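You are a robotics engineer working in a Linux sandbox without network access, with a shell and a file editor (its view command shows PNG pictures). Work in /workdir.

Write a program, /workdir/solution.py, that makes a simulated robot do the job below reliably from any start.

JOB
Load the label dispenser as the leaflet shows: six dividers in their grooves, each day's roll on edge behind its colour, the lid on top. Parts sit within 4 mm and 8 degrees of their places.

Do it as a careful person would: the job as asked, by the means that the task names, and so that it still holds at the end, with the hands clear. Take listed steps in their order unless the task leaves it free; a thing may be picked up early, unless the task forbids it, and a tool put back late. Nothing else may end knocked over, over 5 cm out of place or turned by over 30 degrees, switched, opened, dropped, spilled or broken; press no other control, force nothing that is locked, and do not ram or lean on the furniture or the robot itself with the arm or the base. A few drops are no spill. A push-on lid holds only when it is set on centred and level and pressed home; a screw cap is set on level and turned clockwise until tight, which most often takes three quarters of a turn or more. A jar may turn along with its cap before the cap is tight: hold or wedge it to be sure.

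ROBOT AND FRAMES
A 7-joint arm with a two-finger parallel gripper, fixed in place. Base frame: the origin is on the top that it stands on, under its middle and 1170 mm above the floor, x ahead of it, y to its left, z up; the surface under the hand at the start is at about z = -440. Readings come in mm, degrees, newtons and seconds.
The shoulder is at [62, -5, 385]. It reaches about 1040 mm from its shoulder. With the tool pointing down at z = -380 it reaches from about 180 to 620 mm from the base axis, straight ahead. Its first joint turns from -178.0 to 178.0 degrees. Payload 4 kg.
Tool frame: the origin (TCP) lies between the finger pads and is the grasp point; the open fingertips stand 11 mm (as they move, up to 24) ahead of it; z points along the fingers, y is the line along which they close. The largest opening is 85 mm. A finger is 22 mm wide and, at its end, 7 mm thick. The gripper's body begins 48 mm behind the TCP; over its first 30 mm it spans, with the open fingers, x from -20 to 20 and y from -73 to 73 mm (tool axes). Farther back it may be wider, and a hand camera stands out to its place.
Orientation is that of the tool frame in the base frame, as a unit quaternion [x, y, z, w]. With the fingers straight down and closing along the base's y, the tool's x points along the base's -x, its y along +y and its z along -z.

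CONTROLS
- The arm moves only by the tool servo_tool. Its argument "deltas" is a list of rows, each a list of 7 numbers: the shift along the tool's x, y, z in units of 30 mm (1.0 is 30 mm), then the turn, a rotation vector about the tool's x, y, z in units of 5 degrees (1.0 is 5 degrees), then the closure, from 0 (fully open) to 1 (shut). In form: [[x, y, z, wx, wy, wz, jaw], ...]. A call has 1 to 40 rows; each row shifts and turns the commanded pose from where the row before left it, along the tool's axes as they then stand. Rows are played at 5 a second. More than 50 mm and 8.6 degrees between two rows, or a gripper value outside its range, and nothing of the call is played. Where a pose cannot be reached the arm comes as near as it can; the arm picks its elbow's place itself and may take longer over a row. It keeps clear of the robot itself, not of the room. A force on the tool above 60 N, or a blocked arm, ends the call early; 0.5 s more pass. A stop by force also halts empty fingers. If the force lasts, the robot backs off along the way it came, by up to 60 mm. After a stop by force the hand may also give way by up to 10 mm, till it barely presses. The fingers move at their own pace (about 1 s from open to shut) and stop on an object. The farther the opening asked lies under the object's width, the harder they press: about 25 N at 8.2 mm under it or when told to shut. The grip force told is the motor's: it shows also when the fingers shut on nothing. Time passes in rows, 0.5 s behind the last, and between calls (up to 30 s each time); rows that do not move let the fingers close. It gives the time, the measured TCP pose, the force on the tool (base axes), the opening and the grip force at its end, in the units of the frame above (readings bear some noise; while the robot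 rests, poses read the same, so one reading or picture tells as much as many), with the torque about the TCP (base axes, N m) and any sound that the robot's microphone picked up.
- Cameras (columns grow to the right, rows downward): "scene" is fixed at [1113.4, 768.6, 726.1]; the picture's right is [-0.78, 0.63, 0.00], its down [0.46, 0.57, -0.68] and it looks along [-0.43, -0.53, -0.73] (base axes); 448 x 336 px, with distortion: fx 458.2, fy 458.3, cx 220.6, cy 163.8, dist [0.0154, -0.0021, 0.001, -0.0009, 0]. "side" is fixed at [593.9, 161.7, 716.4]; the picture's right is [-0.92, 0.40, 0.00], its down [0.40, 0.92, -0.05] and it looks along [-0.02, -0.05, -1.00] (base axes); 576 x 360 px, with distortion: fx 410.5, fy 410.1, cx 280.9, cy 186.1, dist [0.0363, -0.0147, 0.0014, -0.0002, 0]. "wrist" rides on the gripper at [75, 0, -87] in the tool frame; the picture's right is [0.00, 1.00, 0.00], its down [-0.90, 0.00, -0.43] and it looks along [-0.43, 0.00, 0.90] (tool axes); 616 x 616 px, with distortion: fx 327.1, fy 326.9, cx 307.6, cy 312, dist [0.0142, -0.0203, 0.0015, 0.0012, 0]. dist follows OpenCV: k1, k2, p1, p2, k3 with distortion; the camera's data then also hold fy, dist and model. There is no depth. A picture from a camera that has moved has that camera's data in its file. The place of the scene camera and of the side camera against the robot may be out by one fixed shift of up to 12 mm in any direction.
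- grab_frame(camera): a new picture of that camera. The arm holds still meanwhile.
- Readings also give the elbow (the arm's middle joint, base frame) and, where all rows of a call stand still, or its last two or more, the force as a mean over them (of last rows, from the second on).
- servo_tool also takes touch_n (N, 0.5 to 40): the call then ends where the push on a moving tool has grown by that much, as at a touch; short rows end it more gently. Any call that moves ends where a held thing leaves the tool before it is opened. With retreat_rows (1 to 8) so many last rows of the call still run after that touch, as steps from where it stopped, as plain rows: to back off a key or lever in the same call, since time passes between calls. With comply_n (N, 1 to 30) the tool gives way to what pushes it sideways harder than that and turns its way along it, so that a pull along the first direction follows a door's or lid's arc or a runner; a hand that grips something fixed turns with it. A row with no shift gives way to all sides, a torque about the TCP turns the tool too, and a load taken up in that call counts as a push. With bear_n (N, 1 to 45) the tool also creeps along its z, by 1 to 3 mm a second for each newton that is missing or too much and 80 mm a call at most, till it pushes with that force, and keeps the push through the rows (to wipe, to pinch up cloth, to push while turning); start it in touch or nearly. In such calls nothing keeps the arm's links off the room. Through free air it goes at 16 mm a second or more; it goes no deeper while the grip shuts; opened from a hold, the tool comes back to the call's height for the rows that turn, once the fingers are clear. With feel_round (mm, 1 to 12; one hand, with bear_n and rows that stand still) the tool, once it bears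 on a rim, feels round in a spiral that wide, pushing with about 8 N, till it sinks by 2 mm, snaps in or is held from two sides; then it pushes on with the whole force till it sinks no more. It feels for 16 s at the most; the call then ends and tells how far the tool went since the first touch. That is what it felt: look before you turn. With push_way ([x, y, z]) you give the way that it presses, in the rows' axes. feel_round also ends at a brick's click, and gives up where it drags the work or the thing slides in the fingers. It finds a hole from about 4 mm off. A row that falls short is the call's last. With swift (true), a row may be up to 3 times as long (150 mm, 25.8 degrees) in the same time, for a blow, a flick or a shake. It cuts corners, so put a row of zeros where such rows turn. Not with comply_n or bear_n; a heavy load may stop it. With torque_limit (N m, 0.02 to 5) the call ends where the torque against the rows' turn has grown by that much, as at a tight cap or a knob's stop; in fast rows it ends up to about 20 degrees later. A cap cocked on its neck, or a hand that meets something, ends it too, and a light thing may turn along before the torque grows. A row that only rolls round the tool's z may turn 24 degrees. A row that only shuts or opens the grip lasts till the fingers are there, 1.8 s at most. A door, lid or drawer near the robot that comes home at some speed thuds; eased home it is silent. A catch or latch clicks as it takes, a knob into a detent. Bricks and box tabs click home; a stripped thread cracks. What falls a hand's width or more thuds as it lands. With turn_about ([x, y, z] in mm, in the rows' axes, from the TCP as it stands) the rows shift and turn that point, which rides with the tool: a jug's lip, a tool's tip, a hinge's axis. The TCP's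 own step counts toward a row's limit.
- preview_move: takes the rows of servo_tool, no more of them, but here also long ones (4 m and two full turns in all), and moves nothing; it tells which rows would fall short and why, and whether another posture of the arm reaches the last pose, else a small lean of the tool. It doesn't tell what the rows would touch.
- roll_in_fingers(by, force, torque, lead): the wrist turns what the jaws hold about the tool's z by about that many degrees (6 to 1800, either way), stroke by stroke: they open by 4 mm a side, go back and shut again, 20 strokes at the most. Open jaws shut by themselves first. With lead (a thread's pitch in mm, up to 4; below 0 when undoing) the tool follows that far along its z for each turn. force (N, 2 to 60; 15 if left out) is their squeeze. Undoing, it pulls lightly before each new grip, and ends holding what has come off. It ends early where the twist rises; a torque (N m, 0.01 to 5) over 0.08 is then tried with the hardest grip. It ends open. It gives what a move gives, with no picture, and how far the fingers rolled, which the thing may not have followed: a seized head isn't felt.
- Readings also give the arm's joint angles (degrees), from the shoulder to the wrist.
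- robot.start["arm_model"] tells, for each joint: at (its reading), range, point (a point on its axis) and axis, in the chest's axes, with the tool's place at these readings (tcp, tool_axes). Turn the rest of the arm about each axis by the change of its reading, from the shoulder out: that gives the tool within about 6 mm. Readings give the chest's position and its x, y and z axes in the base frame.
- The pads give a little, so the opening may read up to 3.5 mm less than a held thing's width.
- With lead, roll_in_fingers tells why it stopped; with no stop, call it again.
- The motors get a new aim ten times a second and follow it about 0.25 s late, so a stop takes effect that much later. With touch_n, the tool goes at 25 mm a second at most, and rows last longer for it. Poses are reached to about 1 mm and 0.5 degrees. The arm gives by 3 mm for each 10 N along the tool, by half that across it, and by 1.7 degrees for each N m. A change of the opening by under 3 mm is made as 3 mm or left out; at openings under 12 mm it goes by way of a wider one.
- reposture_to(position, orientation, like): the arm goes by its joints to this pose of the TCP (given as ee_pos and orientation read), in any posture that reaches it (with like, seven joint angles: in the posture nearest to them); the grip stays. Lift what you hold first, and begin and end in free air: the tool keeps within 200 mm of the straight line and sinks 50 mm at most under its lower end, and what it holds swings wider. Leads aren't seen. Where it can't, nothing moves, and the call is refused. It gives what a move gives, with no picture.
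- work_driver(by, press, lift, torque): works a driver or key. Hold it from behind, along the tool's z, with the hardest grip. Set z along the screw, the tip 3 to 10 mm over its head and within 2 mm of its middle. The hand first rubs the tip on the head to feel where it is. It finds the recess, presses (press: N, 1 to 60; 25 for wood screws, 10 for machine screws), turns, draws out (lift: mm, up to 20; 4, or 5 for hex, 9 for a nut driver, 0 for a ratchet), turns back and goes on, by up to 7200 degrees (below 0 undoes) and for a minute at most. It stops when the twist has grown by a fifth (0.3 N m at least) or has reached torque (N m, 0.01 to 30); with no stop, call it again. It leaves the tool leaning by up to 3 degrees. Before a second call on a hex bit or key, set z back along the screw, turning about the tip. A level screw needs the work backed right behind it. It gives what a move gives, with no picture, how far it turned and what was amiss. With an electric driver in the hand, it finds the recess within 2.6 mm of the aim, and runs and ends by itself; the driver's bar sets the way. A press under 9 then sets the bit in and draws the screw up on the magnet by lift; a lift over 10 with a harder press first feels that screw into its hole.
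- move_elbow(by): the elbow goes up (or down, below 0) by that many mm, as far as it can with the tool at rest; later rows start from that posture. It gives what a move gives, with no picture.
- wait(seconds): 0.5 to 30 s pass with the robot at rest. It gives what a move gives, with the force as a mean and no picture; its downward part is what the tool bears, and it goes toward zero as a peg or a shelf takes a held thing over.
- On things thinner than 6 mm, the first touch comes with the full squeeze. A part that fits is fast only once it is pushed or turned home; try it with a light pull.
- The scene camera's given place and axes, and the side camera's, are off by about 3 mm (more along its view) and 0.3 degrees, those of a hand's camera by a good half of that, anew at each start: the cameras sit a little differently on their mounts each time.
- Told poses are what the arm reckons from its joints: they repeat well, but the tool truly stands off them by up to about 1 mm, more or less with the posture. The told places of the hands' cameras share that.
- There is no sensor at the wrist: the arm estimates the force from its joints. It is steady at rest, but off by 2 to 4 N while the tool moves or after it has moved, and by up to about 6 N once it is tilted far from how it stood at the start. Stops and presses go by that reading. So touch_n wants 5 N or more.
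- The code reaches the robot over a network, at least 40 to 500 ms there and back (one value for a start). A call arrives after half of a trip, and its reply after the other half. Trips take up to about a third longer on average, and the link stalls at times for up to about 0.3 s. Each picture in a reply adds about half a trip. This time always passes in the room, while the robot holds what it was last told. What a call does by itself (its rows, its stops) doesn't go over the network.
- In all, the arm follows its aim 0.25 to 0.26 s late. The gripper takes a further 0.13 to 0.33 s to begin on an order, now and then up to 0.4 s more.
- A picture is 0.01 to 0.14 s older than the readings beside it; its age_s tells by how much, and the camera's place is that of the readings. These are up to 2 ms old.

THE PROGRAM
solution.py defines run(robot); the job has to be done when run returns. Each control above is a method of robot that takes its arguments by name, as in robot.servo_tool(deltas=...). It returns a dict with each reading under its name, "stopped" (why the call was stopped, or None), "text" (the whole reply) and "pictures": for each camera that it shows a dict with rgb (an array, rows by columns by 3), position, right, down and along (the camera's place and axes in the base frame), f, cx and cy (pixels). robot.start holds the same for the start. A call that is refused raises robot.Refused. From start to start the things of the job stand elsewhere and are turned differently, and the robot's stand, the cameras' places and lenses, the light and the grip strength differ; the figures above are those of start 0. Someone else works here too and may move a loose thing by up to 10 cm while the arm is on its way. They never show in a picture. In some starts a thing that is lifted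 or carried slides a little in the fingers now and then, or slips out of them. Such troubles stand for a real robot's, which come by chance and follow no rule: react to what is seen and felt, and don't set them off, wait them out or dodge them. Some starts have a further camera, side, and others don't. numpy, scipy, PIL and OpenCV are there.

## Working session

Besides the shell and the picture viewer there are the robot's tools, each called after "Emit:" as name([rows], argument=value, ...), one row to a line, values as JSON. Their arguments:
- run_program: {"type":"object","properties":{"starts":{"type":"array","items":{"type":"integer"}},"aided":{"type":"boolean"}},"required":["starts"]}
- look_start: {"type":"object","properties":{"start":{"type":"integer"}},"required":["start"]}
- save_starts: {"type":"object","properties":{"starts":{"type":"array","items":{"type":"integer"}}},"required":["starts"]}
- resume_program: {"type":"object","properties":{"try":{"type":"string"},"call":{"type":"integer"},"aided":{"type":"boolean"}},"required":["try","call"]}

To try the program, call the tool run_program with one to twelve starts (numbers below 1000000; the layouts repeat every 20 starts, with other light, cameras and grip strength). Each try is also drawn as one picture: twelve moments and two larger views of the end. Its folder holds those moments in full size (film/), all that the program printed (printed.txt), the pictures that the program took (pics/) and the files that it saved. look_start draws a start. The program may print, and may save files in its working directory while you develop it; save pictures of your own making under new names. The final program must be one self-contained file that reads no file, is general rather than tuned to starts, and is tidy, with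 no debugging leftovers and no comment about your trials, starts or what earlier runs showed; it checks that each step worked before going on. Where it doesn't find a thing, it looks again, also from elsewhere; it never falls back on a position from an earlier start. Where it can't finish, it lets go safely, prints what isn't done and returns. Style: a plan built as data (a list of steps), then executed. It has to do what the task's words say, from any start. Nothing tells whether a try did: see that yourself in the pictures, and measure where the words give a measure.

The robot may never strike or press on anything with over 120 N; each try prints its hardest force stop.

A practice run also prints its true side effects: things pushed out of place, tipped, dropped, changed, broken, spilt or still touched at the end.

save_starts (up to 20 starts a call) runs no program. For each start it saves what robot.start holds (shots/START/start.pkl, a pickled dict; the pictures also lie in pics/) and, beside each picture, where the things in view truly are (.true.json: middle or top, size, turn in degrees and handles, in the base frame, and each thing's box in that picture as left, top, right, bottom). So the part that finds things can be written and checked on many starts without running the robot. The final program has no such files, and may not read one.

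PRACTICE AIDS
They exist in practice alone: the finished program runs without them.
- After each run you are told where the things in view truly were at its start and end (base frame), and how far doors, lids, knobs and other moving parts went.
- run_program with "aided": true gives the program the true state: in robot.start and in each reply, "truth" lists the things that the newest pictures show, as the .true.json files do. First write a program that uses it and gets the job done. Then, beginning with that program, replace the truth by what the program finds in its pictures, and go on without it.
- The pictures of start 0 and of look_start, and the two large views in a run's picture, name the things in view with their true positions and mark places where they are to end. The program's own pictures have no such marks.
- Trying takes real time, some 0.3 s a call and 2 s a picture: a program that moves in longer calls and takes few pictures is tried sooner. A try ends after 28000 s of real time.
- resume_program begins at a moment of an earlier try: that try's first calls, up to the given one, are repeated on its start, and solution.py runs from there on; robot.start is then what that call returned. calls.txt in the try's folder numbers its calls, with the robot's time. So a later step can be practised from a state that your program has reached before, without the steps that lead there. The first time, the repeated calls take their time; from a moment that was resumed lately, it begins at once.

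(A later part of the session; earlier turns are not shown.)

```bash
cd /workdir; cat src/c_z_held.py src/c_zz_find.py src/c_zzz_fallen.py
```

```text
def divider_in_hand(view, held):
    """The pose in the tool of a held divider, from the two ends of its edge, which is all that shows."""
    eye = apply(inverse(view.tool), view.eye) * (1, 0, 1)
    angles = np.arange(-14, 64, 0.1)
    arc = eye + 135 * np.stack([-np.sin(np.radians(angles)), 0 * angles, np.cos(np.radians(angles))], 1)
    left, middle, right = (
        view.sample(view.project(apply(view.tool, arc[:, None] + np.outer(ys, Y)))[0]).mean(1)
        for ys in ((-3.0, -2.5), (-0.6, 0, 0.6), (2.5, 3.0)))

    def along(line):
        return contrast(np.roll(line, 3, 0), np.roll(line, -3, 0))

    def mean_before(values):
        return np.mean([np.roll(values, k) for k in range(3, 18)], 0)

    across = edge_worth(np.maximum(along(middle) - np.minimum(along(left), along(right)), 0))
    across *= along(middle) / (maximum_filter(along(middle), 9) + 1e-6)
    sides = edge_worth(np.minimum(contrast(middle, left), contrast(middle, right)))
    ending = mean_before(sides) - np.roll(mean_before(sides), -20)
    near = across * (0.7 - 0.3 * ending)
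    far = across * (0.8 + 0.2 * ending) * np.clip(mean_before(middle.mean(1)) / 90 - 0.3, 0, 1)

    aside, drop, turn = (a.ravel() for a in np.meshgrid(
        np.arange(-3, 3.1, 0.5), np.arange(-3, 26, 0.25), np.arange(-7, 7.1, 0.25)))
    score = -0.5 * (aside / 0.9) ** 2 - 0.5 * (turn / (0.5 + 0.2 * np.clip(drop, 0, 8))) ** 2
    score -= np.minimum(0.5 * (drop / 1.2) ** 2, np.where(drop > 0, 1.2 + 0.03 * drop, 9))
    to_camera, pivot = np.sign(held[0, 1]), apply(inverse(held), 10 * Z)
    for sign, evidence in ((1, near), (-1, far)):
        corner, radius = divider_corner(sign * to_camera, -sign)
        moved = Rotation.from_rotvec(np.outer(turn, X), degrees=True).apply(corner - pivot) + pivot
        ray = apply(held, moved + np.outer(aside, Y) - np.outer(drop, Z)) - eye
        tangent = np.arctan2(-ray[:, 0], ray[:, 2]) - sign * np.arcsin(radius / np.linalg.norm(ray, axis=1))
        score += 5 * np.interp(np.degrees(tangent), angles, evidence)
    best = np.argmax(score)
    slide = aside[best] * Y - drop[best] * Z
    return held @ turned(pose_of(slide), turn[best] * X, pivot + slide)
# ---------------------------------------------------------------------------- finding things

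def ground_grid(centre, half, cell):
    steps = np.arange(-half, half + cell / 2, cell)
    x, y = np.meshgrid(centre[0] + steps, centre[1] + steps)
    return np.stack([x, y, np.full_like(x, centre[2])], -1)


def rectify(view, grid):
    """The picture laid on a grid of points, and which of these it shows."""
    image = view.sample(view.project(grid)[0], cv2.GaussianBlur(view.rgb, (0, 0), 0.8))
    return image, view.sees(grid.reshape(-1, 3)).reshape(grid.shape[:2])


def sight_point(view, height):
    """Where a camera's axis meets a level plane."""
    axis = view.pose[:3, 2]
    return view.eye + axis * (height - view.eye[2]) / axis[2]


def table_height(scene, views, heights):
    """The height at which the colours of the scene picture agree best with those of other views."""
    def pattern(view, grid):
        image, seen = rectify(view, grid)
        tint = image / (image.sum(2, keepdims=True) + 60)
        tint = np.dstack([tint[..., 0] - tint[..., 2], tint[..., 0] - tint[..., 1]]) * seen[..., None]
        around = cv2.GaussianBlur(tint, (0, 0), 6) / (cv2.GaussianBlur(seen * 1.0, (0, 0), 6) + 1e-6)[..., None]
        return np.tanh((tint - around) / 0.06) * seen[..., None]

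    def agreement(height):
        grid = ground_grid(sight_point(scene, height), 420, 10)
        reference = pattern(scene, grid)
        others = [pattern(view, grid) for view in views]
        return sum((reference * other).sum() / np.sqrt((other ** 2).sum() * (reference ** 2).sum() + 1e3)
                   for other in others)

    return float(max(heights, key=agreement))


def directed_edges(image, gain):
    """Twelve maps of how much each pixel looks like an edge, one for each direction."""
    dx, dy = (cv2.Scharr(image, -1, *d) / 16 / (40 + image.mean(2, keepdims=True)) for d in ((1, 0), (0, 1)))
    xx, yy, xy = (dx * dx).sum(2), (dy * dy).sum(2), (dx * dy).sum(2)
    normal, worth = np.arctan2(2 * xy, xx - yy), edge_worth(gain * np.sqrt(xx + yy))
    return np.array([worth * np.exp(4 * (-np.cos(normal - a) - 1))
                     for a in np.linspace(0, 2 * np.pi, 12, endpoint=False, dtype=np.float32)])


def direction_index(along):
    """Which of these maps holds the edges that run along a vector."""
    return np.rint(np.arctan2(along[..., 1], along[..., 0]) * 12 / np.pi).astype(int) % 12


class EdgeMaps:
    """A view's edges laid on level planes over the table, sorted by their direction."""
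    CELL, LAYER = 3.0, 7.0

    def __init__(self, view, centre, half):
        self.view, self.centre, self.half, self.layers = view, np.array(centre, float), half, {}
        self.colour = cv2.GaussianBlur(view.rgb, (0, 0), 0.7)

    def layer(self, index):
        if index not in self.layers:
            grid = ground_grid(self.centre + index * self.LAYER * Z, self.half, self.CELL)
            coarse = grid[::3, ::3]
            seen = self.view.sees(coarse.reshape(-1, 3)).reshape(coarse.shape[:2]).astype(np.uint8)
            seen = cv2.resize(cv2.erode(seen, None), grid.shape[:2], interpolation=cv2.INTER_NEAREST)
            image = self.view.sample(self.view.project(grid)[0], self.colour)
            maps = np.array([cv2.dilate(m, np.ones((2, 2))) for m in directed_edges(image, 0.6)])
            maps = np.array([cv2.GaussianBlur(m, (0, 0), 0.8) for m in maps - 0.8 * maps.mean(0)])
            self.layers[index] = np.pad(maps * seen, ((0, 0), (50, 50), (50, 50)))
        return self.layers[index]

    def match(self, shape, rest, yaws):
        """For each cell, how well the shape in its resting pose matches there, and at what yaw."""
        points, tangents = apply(rest, shape.points), shape.tangents @ rest[:3, :3].T
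        on_top = ~hidden(points, 500 * Z, [(rest, shape.solids)]) & (np.abs(tangents[:, 2]) < 0.5)
        on_top &= np.abs(shape.normals @ rest[2, :3]) < 0.1
        chosen = np.flatnonzero(on_top)[::max(1, on_top.sum() // 130)]
        size = len(self.layer(0)[0]) - 100
        best, best_yaw = np.full((size, size), -1.0), np.zeros((size, size))
        for yaw in yaws:
            total = np.zeros((size, size), np.float32)
            turn = pose_of(turn=yaw * Z)
            for point, direction in zip(apply(turn, points[chosen]), direction_index(apply(turn, tangents[chosen]))):
                column, row = np.rint(point[:2] / self.CELL).astype(int) + 50
                total += self.layer(round(point[2] / self.LAYER))[direction, row:row + size, column:column + size]
            best_yaw[total > best * len(chosen)] = yaw
            best = np.maximum(best, total / len(chosen))
        return best, best_yaw

    def candidates(self, shape, rest, yaws, count):
        """The poses at which the shape matches best."""
        score, yaw = self.match(shape, rest, yaws)
        grid = ground_grid(self.centre, self.half, self.CELL)
        cells = np.argwhere(score == maximum_filter(score, 9))
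        cells = sorted(map(tuple, cells), key=lambda cell: -score[cell])[:count]
        return [pose_of(grid[cell], yaw[cell] * Z) @ rest for cell in cells]


# ---------------------------------------------------------------------------- colours

def ink(view, points, bodies):
    """The colour of a printed surface, apart from its lettering; None if too little of it shows."""
    points = points[view.sees(points, bodies)]
    if len(points) < 20:
        return None
    colours = view.sample(view.project(points)[0])
    purity = colours.max(1) - 2 * colours.min(1)
    return np.median(colours[purity >= np.percentile(purity, 65)], 0)


def roll_colour(view, pose, bodies):
    normals = np.array([upright(a) for a in range(0, 360, 4)])
    normals = normals[normals @ unit(apply(inverse(pose), view.eye)) > 0.45]
    band = (ROLL_RADIUS * normals[:, None] + np.outer(np.arange(-8, 9, 2), X)).reshape(-1, 3)
    return ink(view, apply(pose, band), bodies)


def strip_patch(bay):
    """Points on one day's field of the colour strip."""
    return np.array([(PITCH * (bay - 3) + x, -41.8, z) for x in range(-12, 13, 2) for z in range(6, 18, 2)])


def tones(colours):
    """A set of colours, freed of the brightness and the cast that they share."""
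    logs = np.log(np.array(colours, float) + 0.35 * np.mean(colours))
    return logs - logs.mean(0)


def unlikeness(one, other):
    """How far two colours differ, more by their hue than by their brightness."""
    difference = np.log(one + 25) - np.log(other + 25)
    return difference.std() + 0.2 * abs(difference.mean())


def likeness_to_week(colours):
    """How well seven colours follow those of the days, from -1 to 1."""
    seen, week = tones(colours), tones(list(DAY_COLOURS.values()))
    return (seen * week).sum() / (np.linalg.norm(week) * max(np.linalg.norm(seen), 1.0))


def days_of(colours):
    """The day that each of seven colours stands for."""
    misfit = ((tones(colours)[:, None] - tones(list(DAY_COLOURS.values()))) ** 2).sum(2)
    return linear_sum_assignment(misfit)[1]
# ---------------------------------------------------------------------------- finding what has fallen

def tilts(step, most=90):
    """Turns that lean z all round by up to an angle, about step degrees apart."""
    rings = [(tilt, max(1, round(360 * np.sin(np.radians(tilt)) / step))) for tilt in np.arange(0, most + 1, step)]
    return [pose_of(turn=tilt * level(360 * k / count)) for tilt, count in rings for k in range(count)]


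def bodies_of(things):
    return [(thing.pose, thing.shape.solids) for thing in things]


def outside(points, bodies):
    """How far each point lies outside the (pose, solids) bodies; below 0 if it lies in one."""
    distance = np.full(len(points), 1e3)
    for pose, solids in bodies:
        local = pose[:3, :3].T @ (points - pose[:3, 3]).T
        for normals, low, high in solids:
            along = normals @ local
            distance = np.minimum(distance, np.maximum(low[:, None] - along, along - high[:, None]).max(0))
    return distance


def edge_cells(shape, pose, view, bodies):
    """The direction, row and column of each of a shape's edge points that a view shows."""
    points, tangents = apply(pose, shape.points), shape.tangents @ pose[:3, :3].T
    shown = view.sees(points, bodies) & on_outline(shape, pose, view)
    pixels = view.project(points[shown])[0]
    columns, rows = np.rint(pixels).astype(int).T
    return direction_index(view.project(points[shown] + tangents[shown])[0] - pixels), rows, columns


def unexplained_edges(view, things):
    """A picture's edges, sorted by their direction, without those of the given things."""
    maps = directed_edges(cv2.GaussianBlur(view.rgb, (0, 0), 0.7), 1.2)
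    explained, bodies = np.zeros_like(maps), bodies_of(things)
    for thing in things:
        directions, rows, columns = edge_cells(thing.shape, thing.pose, view, bodies)
        for turn in (-1, 0, 1):
            explained[(directions + turn) % 12, rows, columns] = 1
    maps *= 1 - 0.85 * np.array([cv2.dilate(m, np.ones((5, 5))) for m in explained])
    maps = np.array([cv2.GaussianBlur(cv2.dilate(m, np.ones((3, 3))), (0, 0), 1.2) for m in maps])
    return maps - 0.8 * maps.mean(0)


class EdgeVolume:
    """How well several views bear out an unexplained edge, by its direction and its place over the table."""
    DIRECTIONS = np.array([tilt[:3, 2] for tilt in tilts(22.5)])

    def __init__(self, views, things, centre, half, height, cell):
        self.cell, sides = cell, np.arange(-half, half, cell)
        grid = centre + np.stack(np.meshgrid(sides, sides, np.arange(0, height, cell), indexing="ij"), -1)
        points = grid.reshape(-1, 3)
        bodies = bodies_of(thing for thing in things if np.abs(thing.position - centre).max() < half + 130)
        total = np.zeros((len(self.DIRECTIONS), len(points)), np.float32)
        self.bodies, self.edges = bodies, [(view, unexplained_edges(view, things)) for view in views]
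        for view, maps in self.edges:
            seen = view.sees(points, bodies)
            pixels = view.project(points[seen])[0]
            slopes = np.stack([view.project(points[seen] + axis)[0] - pixels for axis in (X, Y, Z)], -1)
            slopes = slopes.astype(np.float32)
            columns, rows = np.rint(pixels).astype(int).T
            total[:, ~seen] += 0.1
            for k, direction in enumerate(self.DIRECTIONS.astype(np.float32)):
                total[k, seen] += maps[direction_index(slopes @ direction), rows, columns]
        total[:, outside(points, bodies) < -1.5] = -len(views)
        self.worth = (total * (200 / len(views))).astype(np.int16).reshape(-1, *grid.shape[:3])
        self.grid, self.remoteness = grid, (((grid - centre)[..., :2] / half) ** 2).sum(-1)

    def support(self, shape, pose):
        """How well the unexplained edges bear out a shape at a pose."""
        worth = []
        for view, maps in self.edges:
            worth += list(maps[edge_cells(shape, pose, view, [*self.bodies, (pose, shape.solids)])])
        return np.mean(worth)

    def candidates(self, sketch, turns, floor):
        """Yields poses of a sketch turned in the given ways: good matches near the middle and off the clutter first."""
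        size = np.array(self.worth.shape[1:])
        best, best_turn = np.zeros(size, np.float32), np.zeros(size, int)
        for number, turn in enumerate(turns):
            points = apply(turn, sketch.points)
            cells = np.rint(points / self.cell).astype(int)
            directions = np.abs(apply(turn, sketch.tangents) @ self.DIRECTIONS.T).argmax(1)
            shown = np.flatnonzero(~hidden(points, 500 * Z, [(turn, sketch.solids)]))
            low = np.maximum(-cells.min(0), 0)
            high = np.maximum(size - cells.max(0), low)

            def window(cell):
                return tuple(map(slice, low + cell, high + cell))

            total = np.zeros(high - low, np.int16)
            for k in shown:
                total += self.worth[directions[k]][window(cells[k])]
            better = total > best[window(0)] * len(shown)
            best[window(0)][better], best_turn[window(0)][better] = total[better] / len(shown), number
        best, given = best / 200 - 0.12 * self.remoteness - floor.clutter[floor.cells(self.grid)], []
        for cell in zip(*np.unravel_index(np.argsort(-best, axis=None)[:3000], size)):
            pose = shifted(turns[best_turn[cell]], self.grid[cell])
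            points = apply(pose, sketch.points)
            if all(cdist(points, other).min(1).max() > 3 * self.cell for other in given):
                given.append(points)
                yield pose


@dataclass
class Sketch:
    """A part's main edges and the ways in which it may lie, for a search in a block with such cells."""
    shape: Shape
    turns: list
    cell: int
    spread: tuple


FLAT = pose_of(turn=90 * Y)
SKETCHES = {
    DIVIDER: Sketch(make_shape([(side * 37 * Y - 24 * Z, side * 37 * Y + 24 * Z, 1) for side in (-1, 1)]
                               + [(side * 29.5 * Z - 32 * Y, side * 29.5 * Z + 32 * Y, 1) for side in (-1, 1)], [], 7),
                    [tilt @ pose_of(turn=spin * Z) @ FLAT for tilt in tilts(9) for spin in range(0, 180, 9)],
                    3, (2, 2, 2, 3, 3, 3)),
    ROLL: Sketch(make_shape([(x * X + r * upright(a), x * X + r * upright(a + 20), 1) for x in (-12.5, 12.5)
                             for r in (ROLL_RADIUS + 0.4, CORE_RADIUS) for a in range(0, 360, 20)], ROLL.solids, 99),
                 [tilt @ FLAT for tilt in tilts(9)], 3, (2, 2, 2, 0, 3, 3)),
    LID: Sketch(make_shape(rectangle(0, 0, 118.3, 45.7, LID_TOP)
                           + rectangle(0, 0, 29.5, 6.2, HANDLE_TOP - 0.8), [], 14),
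                [tilt @ pose_of(turn=spin * Z) for tilt in tilts(6, 54) for spin in range(0, 180, 4)],
                5, (3, 3, 3, 3, 2, 2)),
}


def nearness(shape, pose, things, table):
    """Points on a shape and on the things round it, and how far each is from the other party."""
    own = apply(pose, shape.points)
    distances = cdist([thing.position for thing in things], own[::5]).min(1)
    near = [thing for thing, distance in zip(things, distances) if distance < thing.shape.radius + 25]
    theirs = np.vstack([np.zeros((0, 3))] + [apply(thing.pose, thing.shape.points) for thing in near])
    theirs = theirs[theirs[:, 2] > own[:, 2].min() - 8]
    own = own[own[:, 2] < theirs[:, 2].max(initial=own[:, 2].min()) + 8]
    gaps = np.minimum(own[:, 2] - table, outside(own, bodies_of(near)))
    return np.vstack([own, theirs]), np.concatenate([gaps, outside(theirs, [(pose, shape.solids)])])


def rests(shape, pose, things, table, slack):
    """Whether a part at this pose would be borne by what it touches."""
    points, gaps = nearness(shape, pose, things, table)
    touching = points[gaps < slack] - pose[:3, 3]
    return len(touching) > 0 and min((touching @ level(a)).max() for a in range(0, 360, 15)) > -2 * slack


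def pierced(shape, pose, things):
    """How many points of the holders would stand over a part at this pose."""
    points = np.vstack([apply(thing.pose, thing.shape.points) for thing in things if thing.shape not in SKETCHES])
    core = [(normals, low + np.minimum(3, (high - low) / 4), high - np.minimum(3, (high - low) / 4))
            for normals, low, high in shape.solids]
    return hidden(points, pose[:3, 3] - 1e4 * Z, [(pose, core)]).sum()


class FloorPlan:
    """Where the table is bare, and where something unknown covers it."""
    CELL, HALF = 6.0, 600.0

    def __init__(self, views, things, centre):
        self.grid = ground_grid(centre, self.HALF, self.CELL)
        points, bodies = self.grid.reshape(-1, 3), bodies_of(things)
        gap = outside(points + 3 * Z, bodies)
        votes, explained = np.zeros(len(points)), np.zeros(len(points), bool)
        for view in views:
            image, seen = rectify(view, self.grid)
            logs, covered = np.log(image + 12).reshape(-1, 3), hidden(points, view.eye, bodies)
            shown = seen.ravel() & ~covered
            explained |= seen.ravel() & covered
            if (shown & (gap < 40)).sum() > 50:
                logs -= np.median(logs[shown & (gap < 40)], 0)
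                votes += shown * np.where((logs.std(1) < 0.075) & (logs.mean(1) > -0.7), 1, -1)
        size, patch = self.grid.shape[:2], np.ones((5, 5))
        bare = binary_opening((votes > 0).reshape(size), patch)
        unknown = binary_opening(~bare & ~explained.reshape(size), patch)
        self.depth = self.CELL * distance_transform_edt(unknown)
        self.clutter = np.maximum(cv2.GaussianBlur(unknown * 1.0, (0, 0), 60 / self.CELL) - 0.25, 0)
        self.table = centre[2]

    def cells(self, points):
        cells = np.clip(np.rint((points - self.grid[0, 0]) / self.CELL).astype(int), 0, len(self.grid) - 1)
        return cells[..., 1], cells[..., 0]

    def terrain(self, slope, things=()):
        """The heights of the given things, and of the unknown ones if these rise at such a slope.

        Those may be as high as a standing leaflet, or as the top that the robot stands on.
        """
        tops = np.full(self.depth.shape, -np.inf)
        for points in (apply(thing.pose, thing.shape.points) for thing in things):
            np.maximum.at(tops, self.cells(points), points[:, 2])
        unknown = np.minimum(self.table + slope * self.depth, max(self.table + 290, 0))
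        return np.maximum(maximum_filter(tops, 3), np.where(self.depth > 0, unknown, -np.inf))

    def headroom(self, points, terrain):
        return (points[..., 2] - terrain[(..., *self.cells(points))]).min(-1)

    def room(self, things):
        """How far each cell is from the given things and from the unknown ones."""
        gap = outside(self.grid.reshape(-1, 3) + 3 * Z, bodies_of(things))
        return self.CELL * distance_transform_edt((self.depth == 0) & (gap > 0).reshape(self.depth.shape))


def sightings(shape, views, things, floor, centre, expected=(), wide=False):
    """(credit, pose) for where a part of this shape shows round a spot, the things known aside; the best first."""
    sketch, table, bodies = SKETCHES[shape], centre[2], bodies_of(things)
    block_size = (450, 70, 5) if wide else (45 * sketch.cell, 30 + 32 * sketch.cell, sketch.cell)
    volume, ranked = EdgeVolume(views, things, centre, *block_size), []
    guesses = itertools.chain(expected, volume.candidates(sketch.shape, sketch.turns, floor))
    guesses = (guess for guess in guesses if rests(shape, guess, things, table, 6))
    for guess, flip in itertools.product(itertools.islice(guesses, 16), (0, 180) if shape is DIVIDER else (0,)):
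        found = fit(shape, guess @ pose_of(turn=flip * X), views, sketch.spread, bodies)
        if found.merit > 0.8 * FOUND:
            pose = found.pose
            doubt = (0.03 * max(0, -2 - nearness(shape, pose, things, table)[1].min())
                     + 0.015 * min(pierced(shape, pose, things), 16)
                     + 0.1 * (not rests(shape, pose, things, table, 3))
                     + floor.clutter[floor.cells(pose[:3, 3])])
            ranked.append((found.merit + volume.support(shape, pose) - doubt, pose))
    return sorted(ranked, key=lambda pair: -pair[0])
```

```bash
cd /workdir; cat src/d_arm.py src/e_bench.py
```

```text
# ---------------------------------------------------------------------------- the arm

FULL_OPENING, WRIST_LENGTH, NEAREST, FARTHEST, MOST_TWIST = 85.0, 309.5, 262.0, 720.0, 165.0


def tool_pose(position, heading, lean=(0, 0, 0)):
    """The tool pointing down with its camera towards heading, then leaned by a rotation vector."""
    return pose_of(position, lean) @ pose_of(turn=heading * Z) @ pose_of(turn=180 * X)


def wrist_of(pose):
    return pose[..., :3, 3] - WRIST_LENGTH * pose[..., :3, 2]


def lean_of(pose):
    axis = np.cross(-Z, pose[:3, 2])
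    sine = np.linalg.norm(axis) + 1e-12
    return axis / sine * np.degrees(np.arctan2(sine, -pose[2, 2]))


def lean_angle(pose):
    return np.degrees(np.arccos(np.clip(-pose[..., 2, 2], -1, 1)))


def heading_of(pose):
    """Where the camera's side of the tool would point if the lean were undone."""
    return bearing(pose[..., :3, 0] + pose[..., :3, 2] * pose[..., 2:3, 0] / (1 + 1e-9 - pose[..., 2:3, 2]))


def corner(side, other_side, opposite):
    """The angle between two sides of a triangle."""
    cosine = (side ** 2 + other_side ** 2 - opposite ** 2) / (2 * side * other_side)
    return np.degrees(np.arccos(np.clip(cosine, -1, 1)))


def rows_through(poses, opening):
    steps, jaw = [inverse(a) @ b for a, b in zip(poses, poses[1:])], 1 - opening / FULL_OPENING
    return [[*map(float, step[:3, 3] / 30), *map(float, turn_of(step) / 5), jaw] for step in steps]


class Arm:
    """Moves the tool through poses and keeps track of the pose last commanded."""

    def __init__(self, robot):
        self.robot, self.state = robot, robot.start
        self.aim, self.opening, self.bumps = self.pose, FULL_OPENING, []
        self.mount = calibrate_wrist([robot.start["pictures"]["wrist"]])
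        joints = np.array(robot.start["arm_model"]["point"])
        self.shoulder = np.array(robot.start["chest position"]) + joints[0] * (1, 1, 0)
        self.upper_arm, self.forearm = np.linalg.norm(np.diff(joints[1::2], axis=0), axis=1)
        self.most_pitch = robot.start["arm_model"]["range"][1][1]

    @property
    def pose(self):
        return pose_of(self.state["ee_pos"], Rotation.from_quat(self.state["orientation"]).as_matrix())

    @property
    def width(self):
        return self.state["gripper_width"]

    def view(self, camera="wrist"):
        picture = self.robot.grab_frame(camera=camera)["pictures"][camera]
        return View(picture, self.mount, max(self.width, 0)) if camera == "wrist" else View(picture)

    def stretch(self, pose):
        """How far the wrist would be beyond its farthest place (above 0) or its nearest (below 0)."""
        distance = np.linalg.norm(wrist_of(pose) - self.shoulder, axis=-1)
        return distance - np.clip(distance, NEAREST, FARTHEST)

    def pitch(self, pose):
        """How far the upper arm would be turned down from upright, with the elbow up."""
        reach = wrist_of(pose) - self.shoulder
        return 90 - np.degrees(np.arctan2(reach[..., 2], off_axis(reach))) - corner(
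            self.upper_arm, np.linalg.norm(reach, axis=-1), self.forearm)

    def postures(self, poses):
        """The joint angles for many poses, with the elbow up and the wrist unwound."""
        reach, pitch = wrist_of(poses) - self.shoulder, self.pitch(poses)
        elbow = 180 - corner(self.upper_arm, self.forearm, np.linalg.norm(reach, axis=1))
        forearm = Rotation.from_euler("ZY", np.column_stack([bearing(reach), pitch + elbow]), degrees=True).as_matrix()
        bend = forearm.transpose(0, 2, 1) @ poses[:, :3, :3] * (-1, -1, 1)
        spin = np.degrees(np.arctan2(bend[:, 0, 1] - bend[:, 1, 0], bend[:, 0, 0] + bend[:, 1, 1]))
        roll = wrap(-bearing(bend[..., 2]), 180)
        roll = np.where(np.abs(spin - roll) > np.minimum(MOST_TWIST, 225 - np.abs(roll)), wrap(roll + 180), roll)
        flex = np.degrees(np.arctan2((bend[..., 2] * level(-roll)).sum(1), bend[:, 2, 2]))
        return np.column_stack([bearing(reach), pitch, 0 * pitch, elbow, roll, flex, spin - roll])

    def spare(self, pose):
        """How many mm, roughly, the wrist has to spare at a pose; below 0 if it is out of reach."""
        return np.minimum.reduce([10 - np.abs(self.stretch(pose)), 6 * (self.most_pitch - self.pitch(pose)),
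                                  5 * (MOST_TWIST - np.abs(self.twist(pose)))])

    def reachable(self, pose, ahead=0.0):
        """The pose, leaned about a point ahead of the TCP as far as it takes to bring the wrist within reach."""
        outwards, pivot = np.cross(pose[:3, 3] - self.shoulder, Z), apply(pose, ahead * Z)
        for _ in range(90):
            stretch = self.stretch(pose)
            if abs(stretch) < 4:
                break
            pose = turned(pose, 0.5 * np.sign(stretch) * unit(outwards), pivot)
        return pose

    def twist(self, pose):
        """The camera's heading, counted from straight away from the shoulder."""
        return wrap(heading_of(pose) - bearing(pose[..., :3, 3] - self.shoulder))

    def upright(self, position, twist):
        return self.reachable(tool_pose(position, bearing(position - self.shoulder) + twist))

    def line(self, start, goal, stride, eased=True):
        """Poses on the way from start to goal. The camera never swings past the robot's side of the tool."""
        origin, run = start[:3, 3], goal[:3, 3] - start[:3, 3]
        sweep = wrap(bearing(goal[:3, 3] - self.shoulder) - bearing(origin - self.shoulder))
        turn, tilt = self.twist(goal) - self.twist(start) + sweep, lean_of(goal) - lean_of(start)
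        if abs(wrap(turn)) < 15:
            turn = wrap(turn)
        size = max(np.linalg.norm(run) / stride, np.hypot(turn, np.linalg.norm(tilt)) / (stride / 5))
        count = max(1, int(np.ceil(size)))
        pace = np.minimum(1, 0.4 * np.minimum(np.arange(count + 2) + 1, np.arange(count + 2)[::-1] + 1))
        pace = pace if eased and count > 1 else np.ones(count)
        shares = np.cumsum(pace)[:-1] / pace.sum()
        return [self.reachable(tool_pose(origin + s * run, heading_of(start) + s * turn, lean_of(start) + s * tilt))
                for s in shares] + [goal]

    def route(self, start, goals, stride, eased=True):
        poses = [start]
        for goal in goals:
            if max(apart(poses[-1], goal)) > 0.05:
                poses += self.line(poses[-1], goal, stride, eased)
        return poses

    def heed(self, reply, goal):
        """Takes in the reply to a move. Returns what went amiss, or None. Notes where the arm has met the room."""
        bumped = "leant on" in reply["text"] and "leant on" not in self.state["text"]
        self.state, amiss = reply, reply["stopped"] or ("out of reach" if "out of reach" in reply["text"] else None)
        if bumped:
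            self.bumps.append(wrist_of(self.pose))
            amiss = "it leant on something"
        self.aim = self.pose if amiss else goal
        return amiss

    def play(self, poses, **options):
        """Runs through the poses. Returns why the arm stopped early, or None."""
        for first in range(0, len(poses) - 1, 40):
            part = poses[first:first + 41]
            stopped = self.heed(self.robot.servo_tool(deltas=rows_through(part, self.opening), **options), part[-1])
            if stopped:
                return stopped
        return None

    def move(self, *goals, stride=36.0):
        """Moves through free air."""
        poses = self.route(self.aim, goals, stride)
        stopped = self.play(poses + poses[-1:])
        if stopped:
            raise Trouble(f"the arm stopped: {stopped}")
        miss = inverse(self.aim) @ self.pose
        share = 0.25 if np.linalg.norm(miss[:3, 3]) < 3 else 1.0
        self.aim = self.aim @ pose_of(share * miss[:3, 3], share * turn_of(miss))

    def swing(self, goal):
        """Turns and leans the tool in free air. A wide turn goes by the joints, so that the elbow stays up."""
        swivel, _, roll = np.abs(self.state["joint angles"][2:5])
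        tilt, turn = np.linalg.norm(lean_of(goal) - lean_of(self.aim)), apart(self.aim, goal)[1]
        if tilt > 8 or turn > 35 or swivel > 20 or roll > 90:
            with contextlib.suppress(self.robot.Refused):
                reply = self.robot.reposture_to(position=goal[:3, 3].tolist(),
                                                orientation=Rotation.from_matrix(goal[:3, :3]).as_quat().tolist(),
                                                like=self.postures(goal[None])[0].tolist())
                if stopped := self.heed(reply, goal):
                    raise Trouble(f"the arm stopped: {stopped}")

    def feel(self, goal, force, stride=4.0):
        """Moves slowly until it is there or touches. Returns how far short it ended."""
        stopped = self.play(self.route(self.aim, [goal], stride, False), touch_n=force)
        if stopped and "as much as was asked" not in stopped:
            raise Trouble(f"the arm stopped: {stopped}")
        return float(np.linalg.norm(self.pose[:3, 3] - goal[:3, 3]))

    def grip(self, opening):
        self.opening = float(opening)
        self.play([self.aim] * 3)
# ---------------------------------------------------------------------------- what stands where

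CLEAR_HEIGHT, SURE = 160.0, 1.0
SAG = 2.5  # The room left under the tool for each degree that it leans by the joints.


@dataclass(eq=False)
class Thing:
    name: str
    shape: Shape
    pose: np.ndarray = field(default_factory=pose_of)
    contents: list = field(default_factory=list)
    colour: np.ndarray = None
    astray: bool = False
    misses: list = field(default_factory=list)

    @property
    def position(self):
        return self.pose[:3, 3]

    def expectation(self, pose):
        """What speaks for its being at a pose: that it was put down there, unless the fingers have found nothing."""
        if self.misses:
            return -0.05 * sum(apart(pose, missed)[0] < 8 for missed, _ in self.misses)
        return (apart(pose, self.pose)[0] < 8) * (0.15 + 0.03 * (pose[:3, 2] @ self.pose[:3, 2] > 0))

    def whole(self):
        """Its shape together with what stands in it."""
        return joined([(thing.shape, inverse(self.pose) @ thing.pose) for thing in (self, *self.contents)])

    def move_to(self, pose):
        """Sets it down level at another pose, with all that stands in it."""
        pose = pose_of(pose[:3, 3], bearing(pose[:3, 0]) * Z)
        for thing in self.contents:
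            thing.pose = pose @ inverse(self.pose) @ thing.pose
        self.pose = pose


class Bench:
    """Finds the things on the table and keeps track of them."""

    def __init__(self, arm):
        self.arm, self.table, self.floor, self.known, self.overviews = arm, None, None, [], []
        self.start_view = View(arm.robot.start["pictures"]["wrist"], arm.mount)
        self.dispenser, self.lid = Thing("dispenser", DISPENSER), Thing("lid", LID)
        self.rack = Thing("rack", RACK, contents=[Thing("divider", DIVIDER, slot) for slot in RACK_SLOTS])
        self.tray = Thing("tray", TRAY, contents=[Thing("roll", ROLL, slot) for slot in TRAY_SLOTS])
        self.dividers, self.rolls = [], []

    def bodies(self, *but):
        return bodies_of(thing for thing in self.known if thing not in but)

    def holder_of(self, part):
        return next((thing for thing in self.known if part in thing.contents), None)

    def above(self, pose, height=CLEAR_HEIGHT):
        return self.arm.reachable(shifted(pose, (self.table + height - pose[2, 3]) * Z))

    def travel(self, goal, least=None):
        """Goes up, across and down. A long way is gone with the tool upright and already turned."""
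        arm, twist = self.arm, self.arm.twist(goal)
        tops = [apply(thing.pose, thing.shape.points)[:, 2].max() - self.table for thing in self.known]
        least = least or CLEAR_HEIGHT + max([END_TOP, *tops]) - END_TOP
        height = max(arm.aim[2, 3] - self.table, goal[2, 3] - self.table, least)
        distance, angle = apart(self.above(arm.aim, height), self.above(goal, height))
        if distance < 160 and angle < 15:
            return arm.move(self.above(arm.aim, height), self.above(goal, height), goal)
        up, over = (self.above(pose, max(height, least + SAG * (lean_angle(pose) - 15))) for pose in (arm.aim, goal))
        arm.move(up)
        arm.swing(arm.upright(up[:3, 3], twist))
        arm.move(arm.upright(over[:3, 3], twist))
        arm.swing(over)
        arm.move(over, goal)

    def look_at(self, points, eye):
        """A picture from about the given place, with the hand turned so that it shows the points."""
        arm = self.arm
        arm.opening = FULL_OPENING

        def cost(pose):
            unseen = 1 - self.start_view.moved_to(pose, arm.opening).sees(points).mean()
            twist = abs(arm.twist(pose))
            return 150 * unseen + lean_angle(pose) + twist / 15 + 99 * (twist > 135)

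        headings = bearing(eye - arm.shoulder) + np.arange(0, 360, 15)
        pose = min((arm.reachable(tool_pose(eye, h) @ pose_of(-arm.mount[:3, 3])) for h in headings), key=cost)
        hand = hand_shape(arm.opening, arm.opening).points
        while self.floor and self.floor.headroom(apply(pose, hand), self.floor.terrain(5)) < 30:
            pose = arm.reachable(shifted(pose, 15 * Z))
        self.travel(pose)
        return arm.view()

    def look_down(self, spot, height, half):
        """A picture of the table round a spot, from a camera that high above it."""
        spot = np.array([spot[0], spot[1], self.table])
        eye = spot + height * Z + 0.15 * height * unit((spot - self.arm.shoulder) * (1, 1, 0))
        return self.look_at(ground_grid(spot, half, half / 4).reshape(-1, 3), eye)

    def views_round(self, spot, height):
        """The overviews at hand, then new ones from above a spot and from all round it."""
        yield from list(self.overviews)
        outwards = bearing(spot - self.arm.shoulder)
        for offset in (0 * X, 280 * level(outwards + 90), 280 * level(outwards - 90), 180 * level(outwards)):
            yield self.look_down(spot + offset, height, 300)

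    def best_match(self, thing, view, spot, half, depth=0.4):
        """Where round a spot the thing fits a view best. It may stand about depth off the table's height."""
        shape, others = thing.whole(), self.bodies(thing, *thing.contents)
        yaws = bearing(thing.pose[:3, 0]) + np.arange(-90, 90, 4)
        guesses = EdgeMaps(view, (spot[0], spot[1], self.table), half).candidates(shape, np.eye(4), yaws, 6)
        free = [guess for guess in guesses if all(
            np.linalg.norm((guess[:3, 3] - other.position)[:2]) > 70
            for other in self.known if other is not thing and other.shape in (DISPENSER, RACK, TRAY))]
        fits = [fit(shape, guess, [view], (4, 4, depth, 0.1, 0.1, 2), others) for guess in free]
        return max(fits, key=lambda found: found.evidence, default=Fit(thing.pose))

    def find(self, thing, spot):
        """Looks for a thing until a close picture bears it out. Returns that picture."""
        for overview in self.views_round(spot, 500):
            guess = self.best_match(thing, overview, spot, 480)
            note("guess", thing.name, guess)
            if guess.merit < 0.8 * FOUND:
                continue
            view = self.look_down(guess.pose[:3, 3], 330, 120)
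            found = self.best_match(thing, view, guess.pose[:3, 3], 200)
            note("find", thing.name, found)
            if found.merit > FOUND:
                thing.move_to(found.pose)
                self.known += [new for new in (thing, *thing.contents) if new not in self.known]
                return view
        raise Trouble(f"the {thing.name} is not to be seen")

    def track(self, thing, *views):
        """Where a thing shows: where it was, unless it fits clearly better somewhere else."""
        stayed, moved = (
            fit(thing.whole(), pose, views, (3, 3, 0.4, 0.1, 0.1, 1.5), self.bodies(thing, *thing.contents))
            for pose in (thing.pose, self.best_match(thing, views[0], thing.position, 240).pose))
        note("track", thing.name, stayed, moved)
        return moved if moved.merit > stayed.merit + 0.03 and moved.evidence > stayed.evidence else stayed

    # The survey

    def find_dispenser(self):
        """Finds the table's height and the dispenser. The hand stays high until both are sure."""
        arm, start = self.arm, self.start_view.tool[2, 3]
        scene, heights = arm.view("scene"), np.arange(start - 800, start - 120, 10)
        self.table = table_height(scene, [self.start_view], heights)
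        spot = sight_point(scene, self.table)
        views = [self.start_view]
        for view in self.views_round(spot, max(520, start - self.table + 90)):
            views.append(view)
            self.table = table_height(scene, views, heights)
            guess = self.best_match(self.dispenser, view, spot, 480, 12)
            note("first", self.table, guess)
            if guess.merit < FOUND:
                continue
            self.table = guess.pose[2, 3]
            second = self.look_down(guess.pose[:3, 3], 430, 300)
            guess = self.best_match(self.dispenser, second, guess.pose[:3, 3], 200, 10)
            note("second", guess)
            if guess.merit > FOUND:
                self.table, self.dispenser.pose = guess.pose[2, 3], guess.pose
                self.known, self.overviews = [self.dispenser], [second, view]
                return
        raise Trouble("the dispenser is not to be seen")

    def read_strip(self):
        """Tells the dispenser's front from its back by the colour strip, and measures the table's height."""
        dispenser, views = self.dispenser, self.overviews[:1]
        if dispenser.pose[:3, 1] @ (dispenser.position - self.arm.shoulder) > 0:
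            dispenser.pose = dispenser.pose @ pose_of(turn=180 * Z)
        for _ in range(2):
            patches = [strip_patch(bay) for bay in range(7)]
            view = self.look_at(apply(dispenser.pose, DISPENSER.points[::8]), apply(dispenser.pose, (0, -175, 290)))
            found = self.best_match(dispenser, view, dispenser.position, 240, 3)
            views = [*views, view] if apart(found.pose, dispenser.pose)[0] < 12 else [view]
            found = fit(DISPENSER, found.pose, views, (2, 2, 4, 0.05, 0.05, 0.7))
            note("strip fit", found)
            if found.merit > FOUND:
                dispenser.pose, self.table = found.pose, found.pose[2, 3]
                colours = [ink(view, apply(dispenser.pose, patch), []) for patch in patches]
                note("strip", colours, all(c is not None for c in colours) and likeness_to_week(colours))
                if all(colour is not None for colour in colours) and likeness_to_week(colours) > 0.5:
                    return
            dispenser.pose = dispenser.pose @ pose_of(turn=180 * Z)
        raise Trouble("the colour strip is not to be read")

    def find_dividers(self):
        self.rack.move_to(self.dispenser.pose)
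        self.find(self.rack, self.dispenser.position)
        self.dividers = sorted(self.rack.contents, key=lambda divider: apart(divider.pose, self.dispenser.pose)[0])

    def find_rolls(self):
        self.tray.move_to(self.dispenser.pose)
        view, rolls = self.find(self.tray, self.dispenser.position), self.tray.contents
        colours = [roll_colour(view, roll.pose, self.bodies(roll)) for roll in rolls]
        note("rolls", colours, [roll.pose for roll in rolls])
        if any(colour is None for colour in colours):
            raise Trouble("a roll is hidden")
        order = np.argsort(days_of(colours))
        note("week", likeness_to_week([colours[k] for k in order]))
        if likeness_to_week([colours[k] for k in order]) < 0.8:
            raise Trouble("the rolls do not have the colours of the days")
        self.rolls = [rolls[k] for k in order]
        for k, day in zip(order, DAYS):
            rolls[k].name, rolls[k].colour = f"{day} roll", colours[k]

    def find_lid(self):
        self.lid.pose = self.dispenser.pose
        self.find(self.lid, self.dispenser.position)

    # Parts that have gone astray

    def forget(self, part):
        holder = self.holder_of(part)
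        if holder:
            holder.contents.remove(part)
        self.known, part.astray = [thing for thing in self.known if thing is not part], True

    def beyond_sector(self, points):
        """By how many degrees points lie to the left of the sector that the job takes up, where the arm has room."""
        holders = np.vstack([apply(holder.pose, holder.shape.points[::12]) for holder in (self.rack, self.tray)])
        middle = bearing(self.dispenser.position - self.arm.shoulder)
        angles, sector = (wrap(bearing(where - self.arm.shoulder) - middle) for where in (points, holders))
        return angles - np.clip(angles, sector.min(), sector.max())

    def look_round(self, spot):
        outwards, patch = bearing(spot - self.arm.shoulder), ground_grid(spot, 80, 20).reshape(-1, 3)
        eyes = [spot + 400 * Z + 60 * level(outwards)]
        eyes += [spot + 290 * Z + 140 * level(outwards + turn) for turn in (90, 0, -90)]
        eyes = [turned(pose_of(eye), -self.beyond_sector(eye) * Z, self.arm.shoulder)[:3, 3] for eye in eyes]
        return [self.look_at(patch, eye) for eye in eyes]

    def follow_holders(self, views):
        """Follows the things that a fall or the fingers have pushed."""
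        for thing in (self.dispenser, self.rack, self.tray):
            found = self.track(thing, *views)
            if found.merit > FOUND and found.count > 300:
                thing.move_to(found.pose)

    def doubtful(self, views):
        """The parts that do not show where they were: a fall may have knocked them away, or may hide them."""
        parts = [thing for thing in self.known if thing.shape in SKETCHES and thing not in self.dispenser.contents]
        fits = [fit(part.shape, part.pose, views, (1.5, 1.5, 1, 0, 1, 1), self.bodies(part)) for part in parts]
        return [part for part, found in zip(parts, fits) if found.count > 100 and found.merit < 0.8 * FOUND]

    def owner_of(self, part, pose, views):
        """Which missing part shows at a pose: dividers are all alike, rolls differ in colour."""
        colours = [roll_colour(view, pose, self.bodies()) for view in views] if part.shape is ROLL else []
        colours = [colour for colour in colours if colour is not None]
        if not colours:
            return part
        missing = [roll for roll in self.rolls if roll not in self.known]
        note("colour", colours, [(roll.name, roll.colour) for roll in missing])
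        return min(missing, key=lambda roll: np.median([unlikeness(roll.colour, colour) for colour in colours]))

    def places_to_look(self, part, overviews):
        """Where a part was last, then wherever something like it shows from high up."""
        tried = [part.position * (1, 1, 0) + self.table * Z]
        yield tried[0]
        for _, pose in sightings(part.shape, overviews(), self.known, self.floor, self.dispenser.position, wide=True):
            spot = pose[:3, 3] * (1, 1, 0) + self.table * Z
            if len(tried) < 4 and cdist([spot], tried).min() > 60:
                tried.append(spot)
                yield spot

    def tidied(self, shape, pose):
        """The same pose with x along the dispenser's and a roll's z upmost; exactly flat if it lies on the table."""
        if pose[:3, 0] @ self.dispenser.pose[:3, 0] < 0:
            pose = pose @ pose_of(turn=180 * Z)
        if shape is ROLL:
            pose = pose @ pose_of(turn=-bearing(pose[2, 2:0:-1]) * X)
        tilt = np.degrees(np.cross(pose[:3, 0], np.sign(pose[2, 0]) * Z))
        gap = pose[2, 3] - self.table - shape.points[:, 0].max()
        flat = np.linalg.norm(tilt) < 4 and abs(gap) < 2.5
        return shifted(turned(pose, tilt, pose[:3, 3]), -gap * Z) if flat else pose

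    def sighted(self, part, views, spot, ignored=()):
        """Yields (credit, pose, views) for where a part may be. Other missing parts that show there are noted."""
        things = [thing for thing in self.known if thing not in ignored]
        for credit, pose in sightings(part.shape, views, things, self.floor, spot, [part.pose]):
            if nearness(part.shape, pose, things, self.table)[1].min() > -5:
                owner, pose = self.owner_of(part, pose, views), self.tidied(part.shape, pose)
                note("sighting", owner.name, credit, pose)
                if owner is part:
                    yield credit + part.expectation(pose), pose, views
                elif credit > SURE:
                    owner.pose = pose
                    things.append(owner)
                    self.known.append(owner)

    def locate(self, part, remap):
        """Finds a part that may lie anywhere and anyhow. remap: whether to map the table anew, too."""
        self.forget(part)
        self.table, self.overviews, options = self.dispenser.position[2], [], []

        def sure():
            return any(credit > SURE for credit, _, _ in options)

        overviews = functools.cache(lambda: list(self.views_round(self.dispenser.position, 520)))
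        if remap:
            self.follow_holders(overviews())
            self.floor = FloorPlan(overviews(), self.known, self.dispenser.position)
        for spot in self.places_to_look(part, overviews):
            views = self.look_round(spot)
            self.follow_holders(views)
            options += self.sighted(part, views, spot)
            if not sure() and (doubtful := self.doubtful(views)):
                options += self.sighted(part, views, spot, doubtful)
            if sure():
                break
        if not options:
            raise Trouble(f"the {part.name} is not to be seen")
        _, part.pose, views = max(options, key=lambda option: option[0])
        self.known.append(part)
        for other in self.doubtful(views):
            if other is not part:
                note("forget", other.name)
                self.forget(other)
        note("located", part.name, part.pose, [(t.name, t.pose) for t in self.known], self.table)
        if remap:
            self.floor = FloorPlan(overviews() + views, self.known, self.dispenser.position)
```

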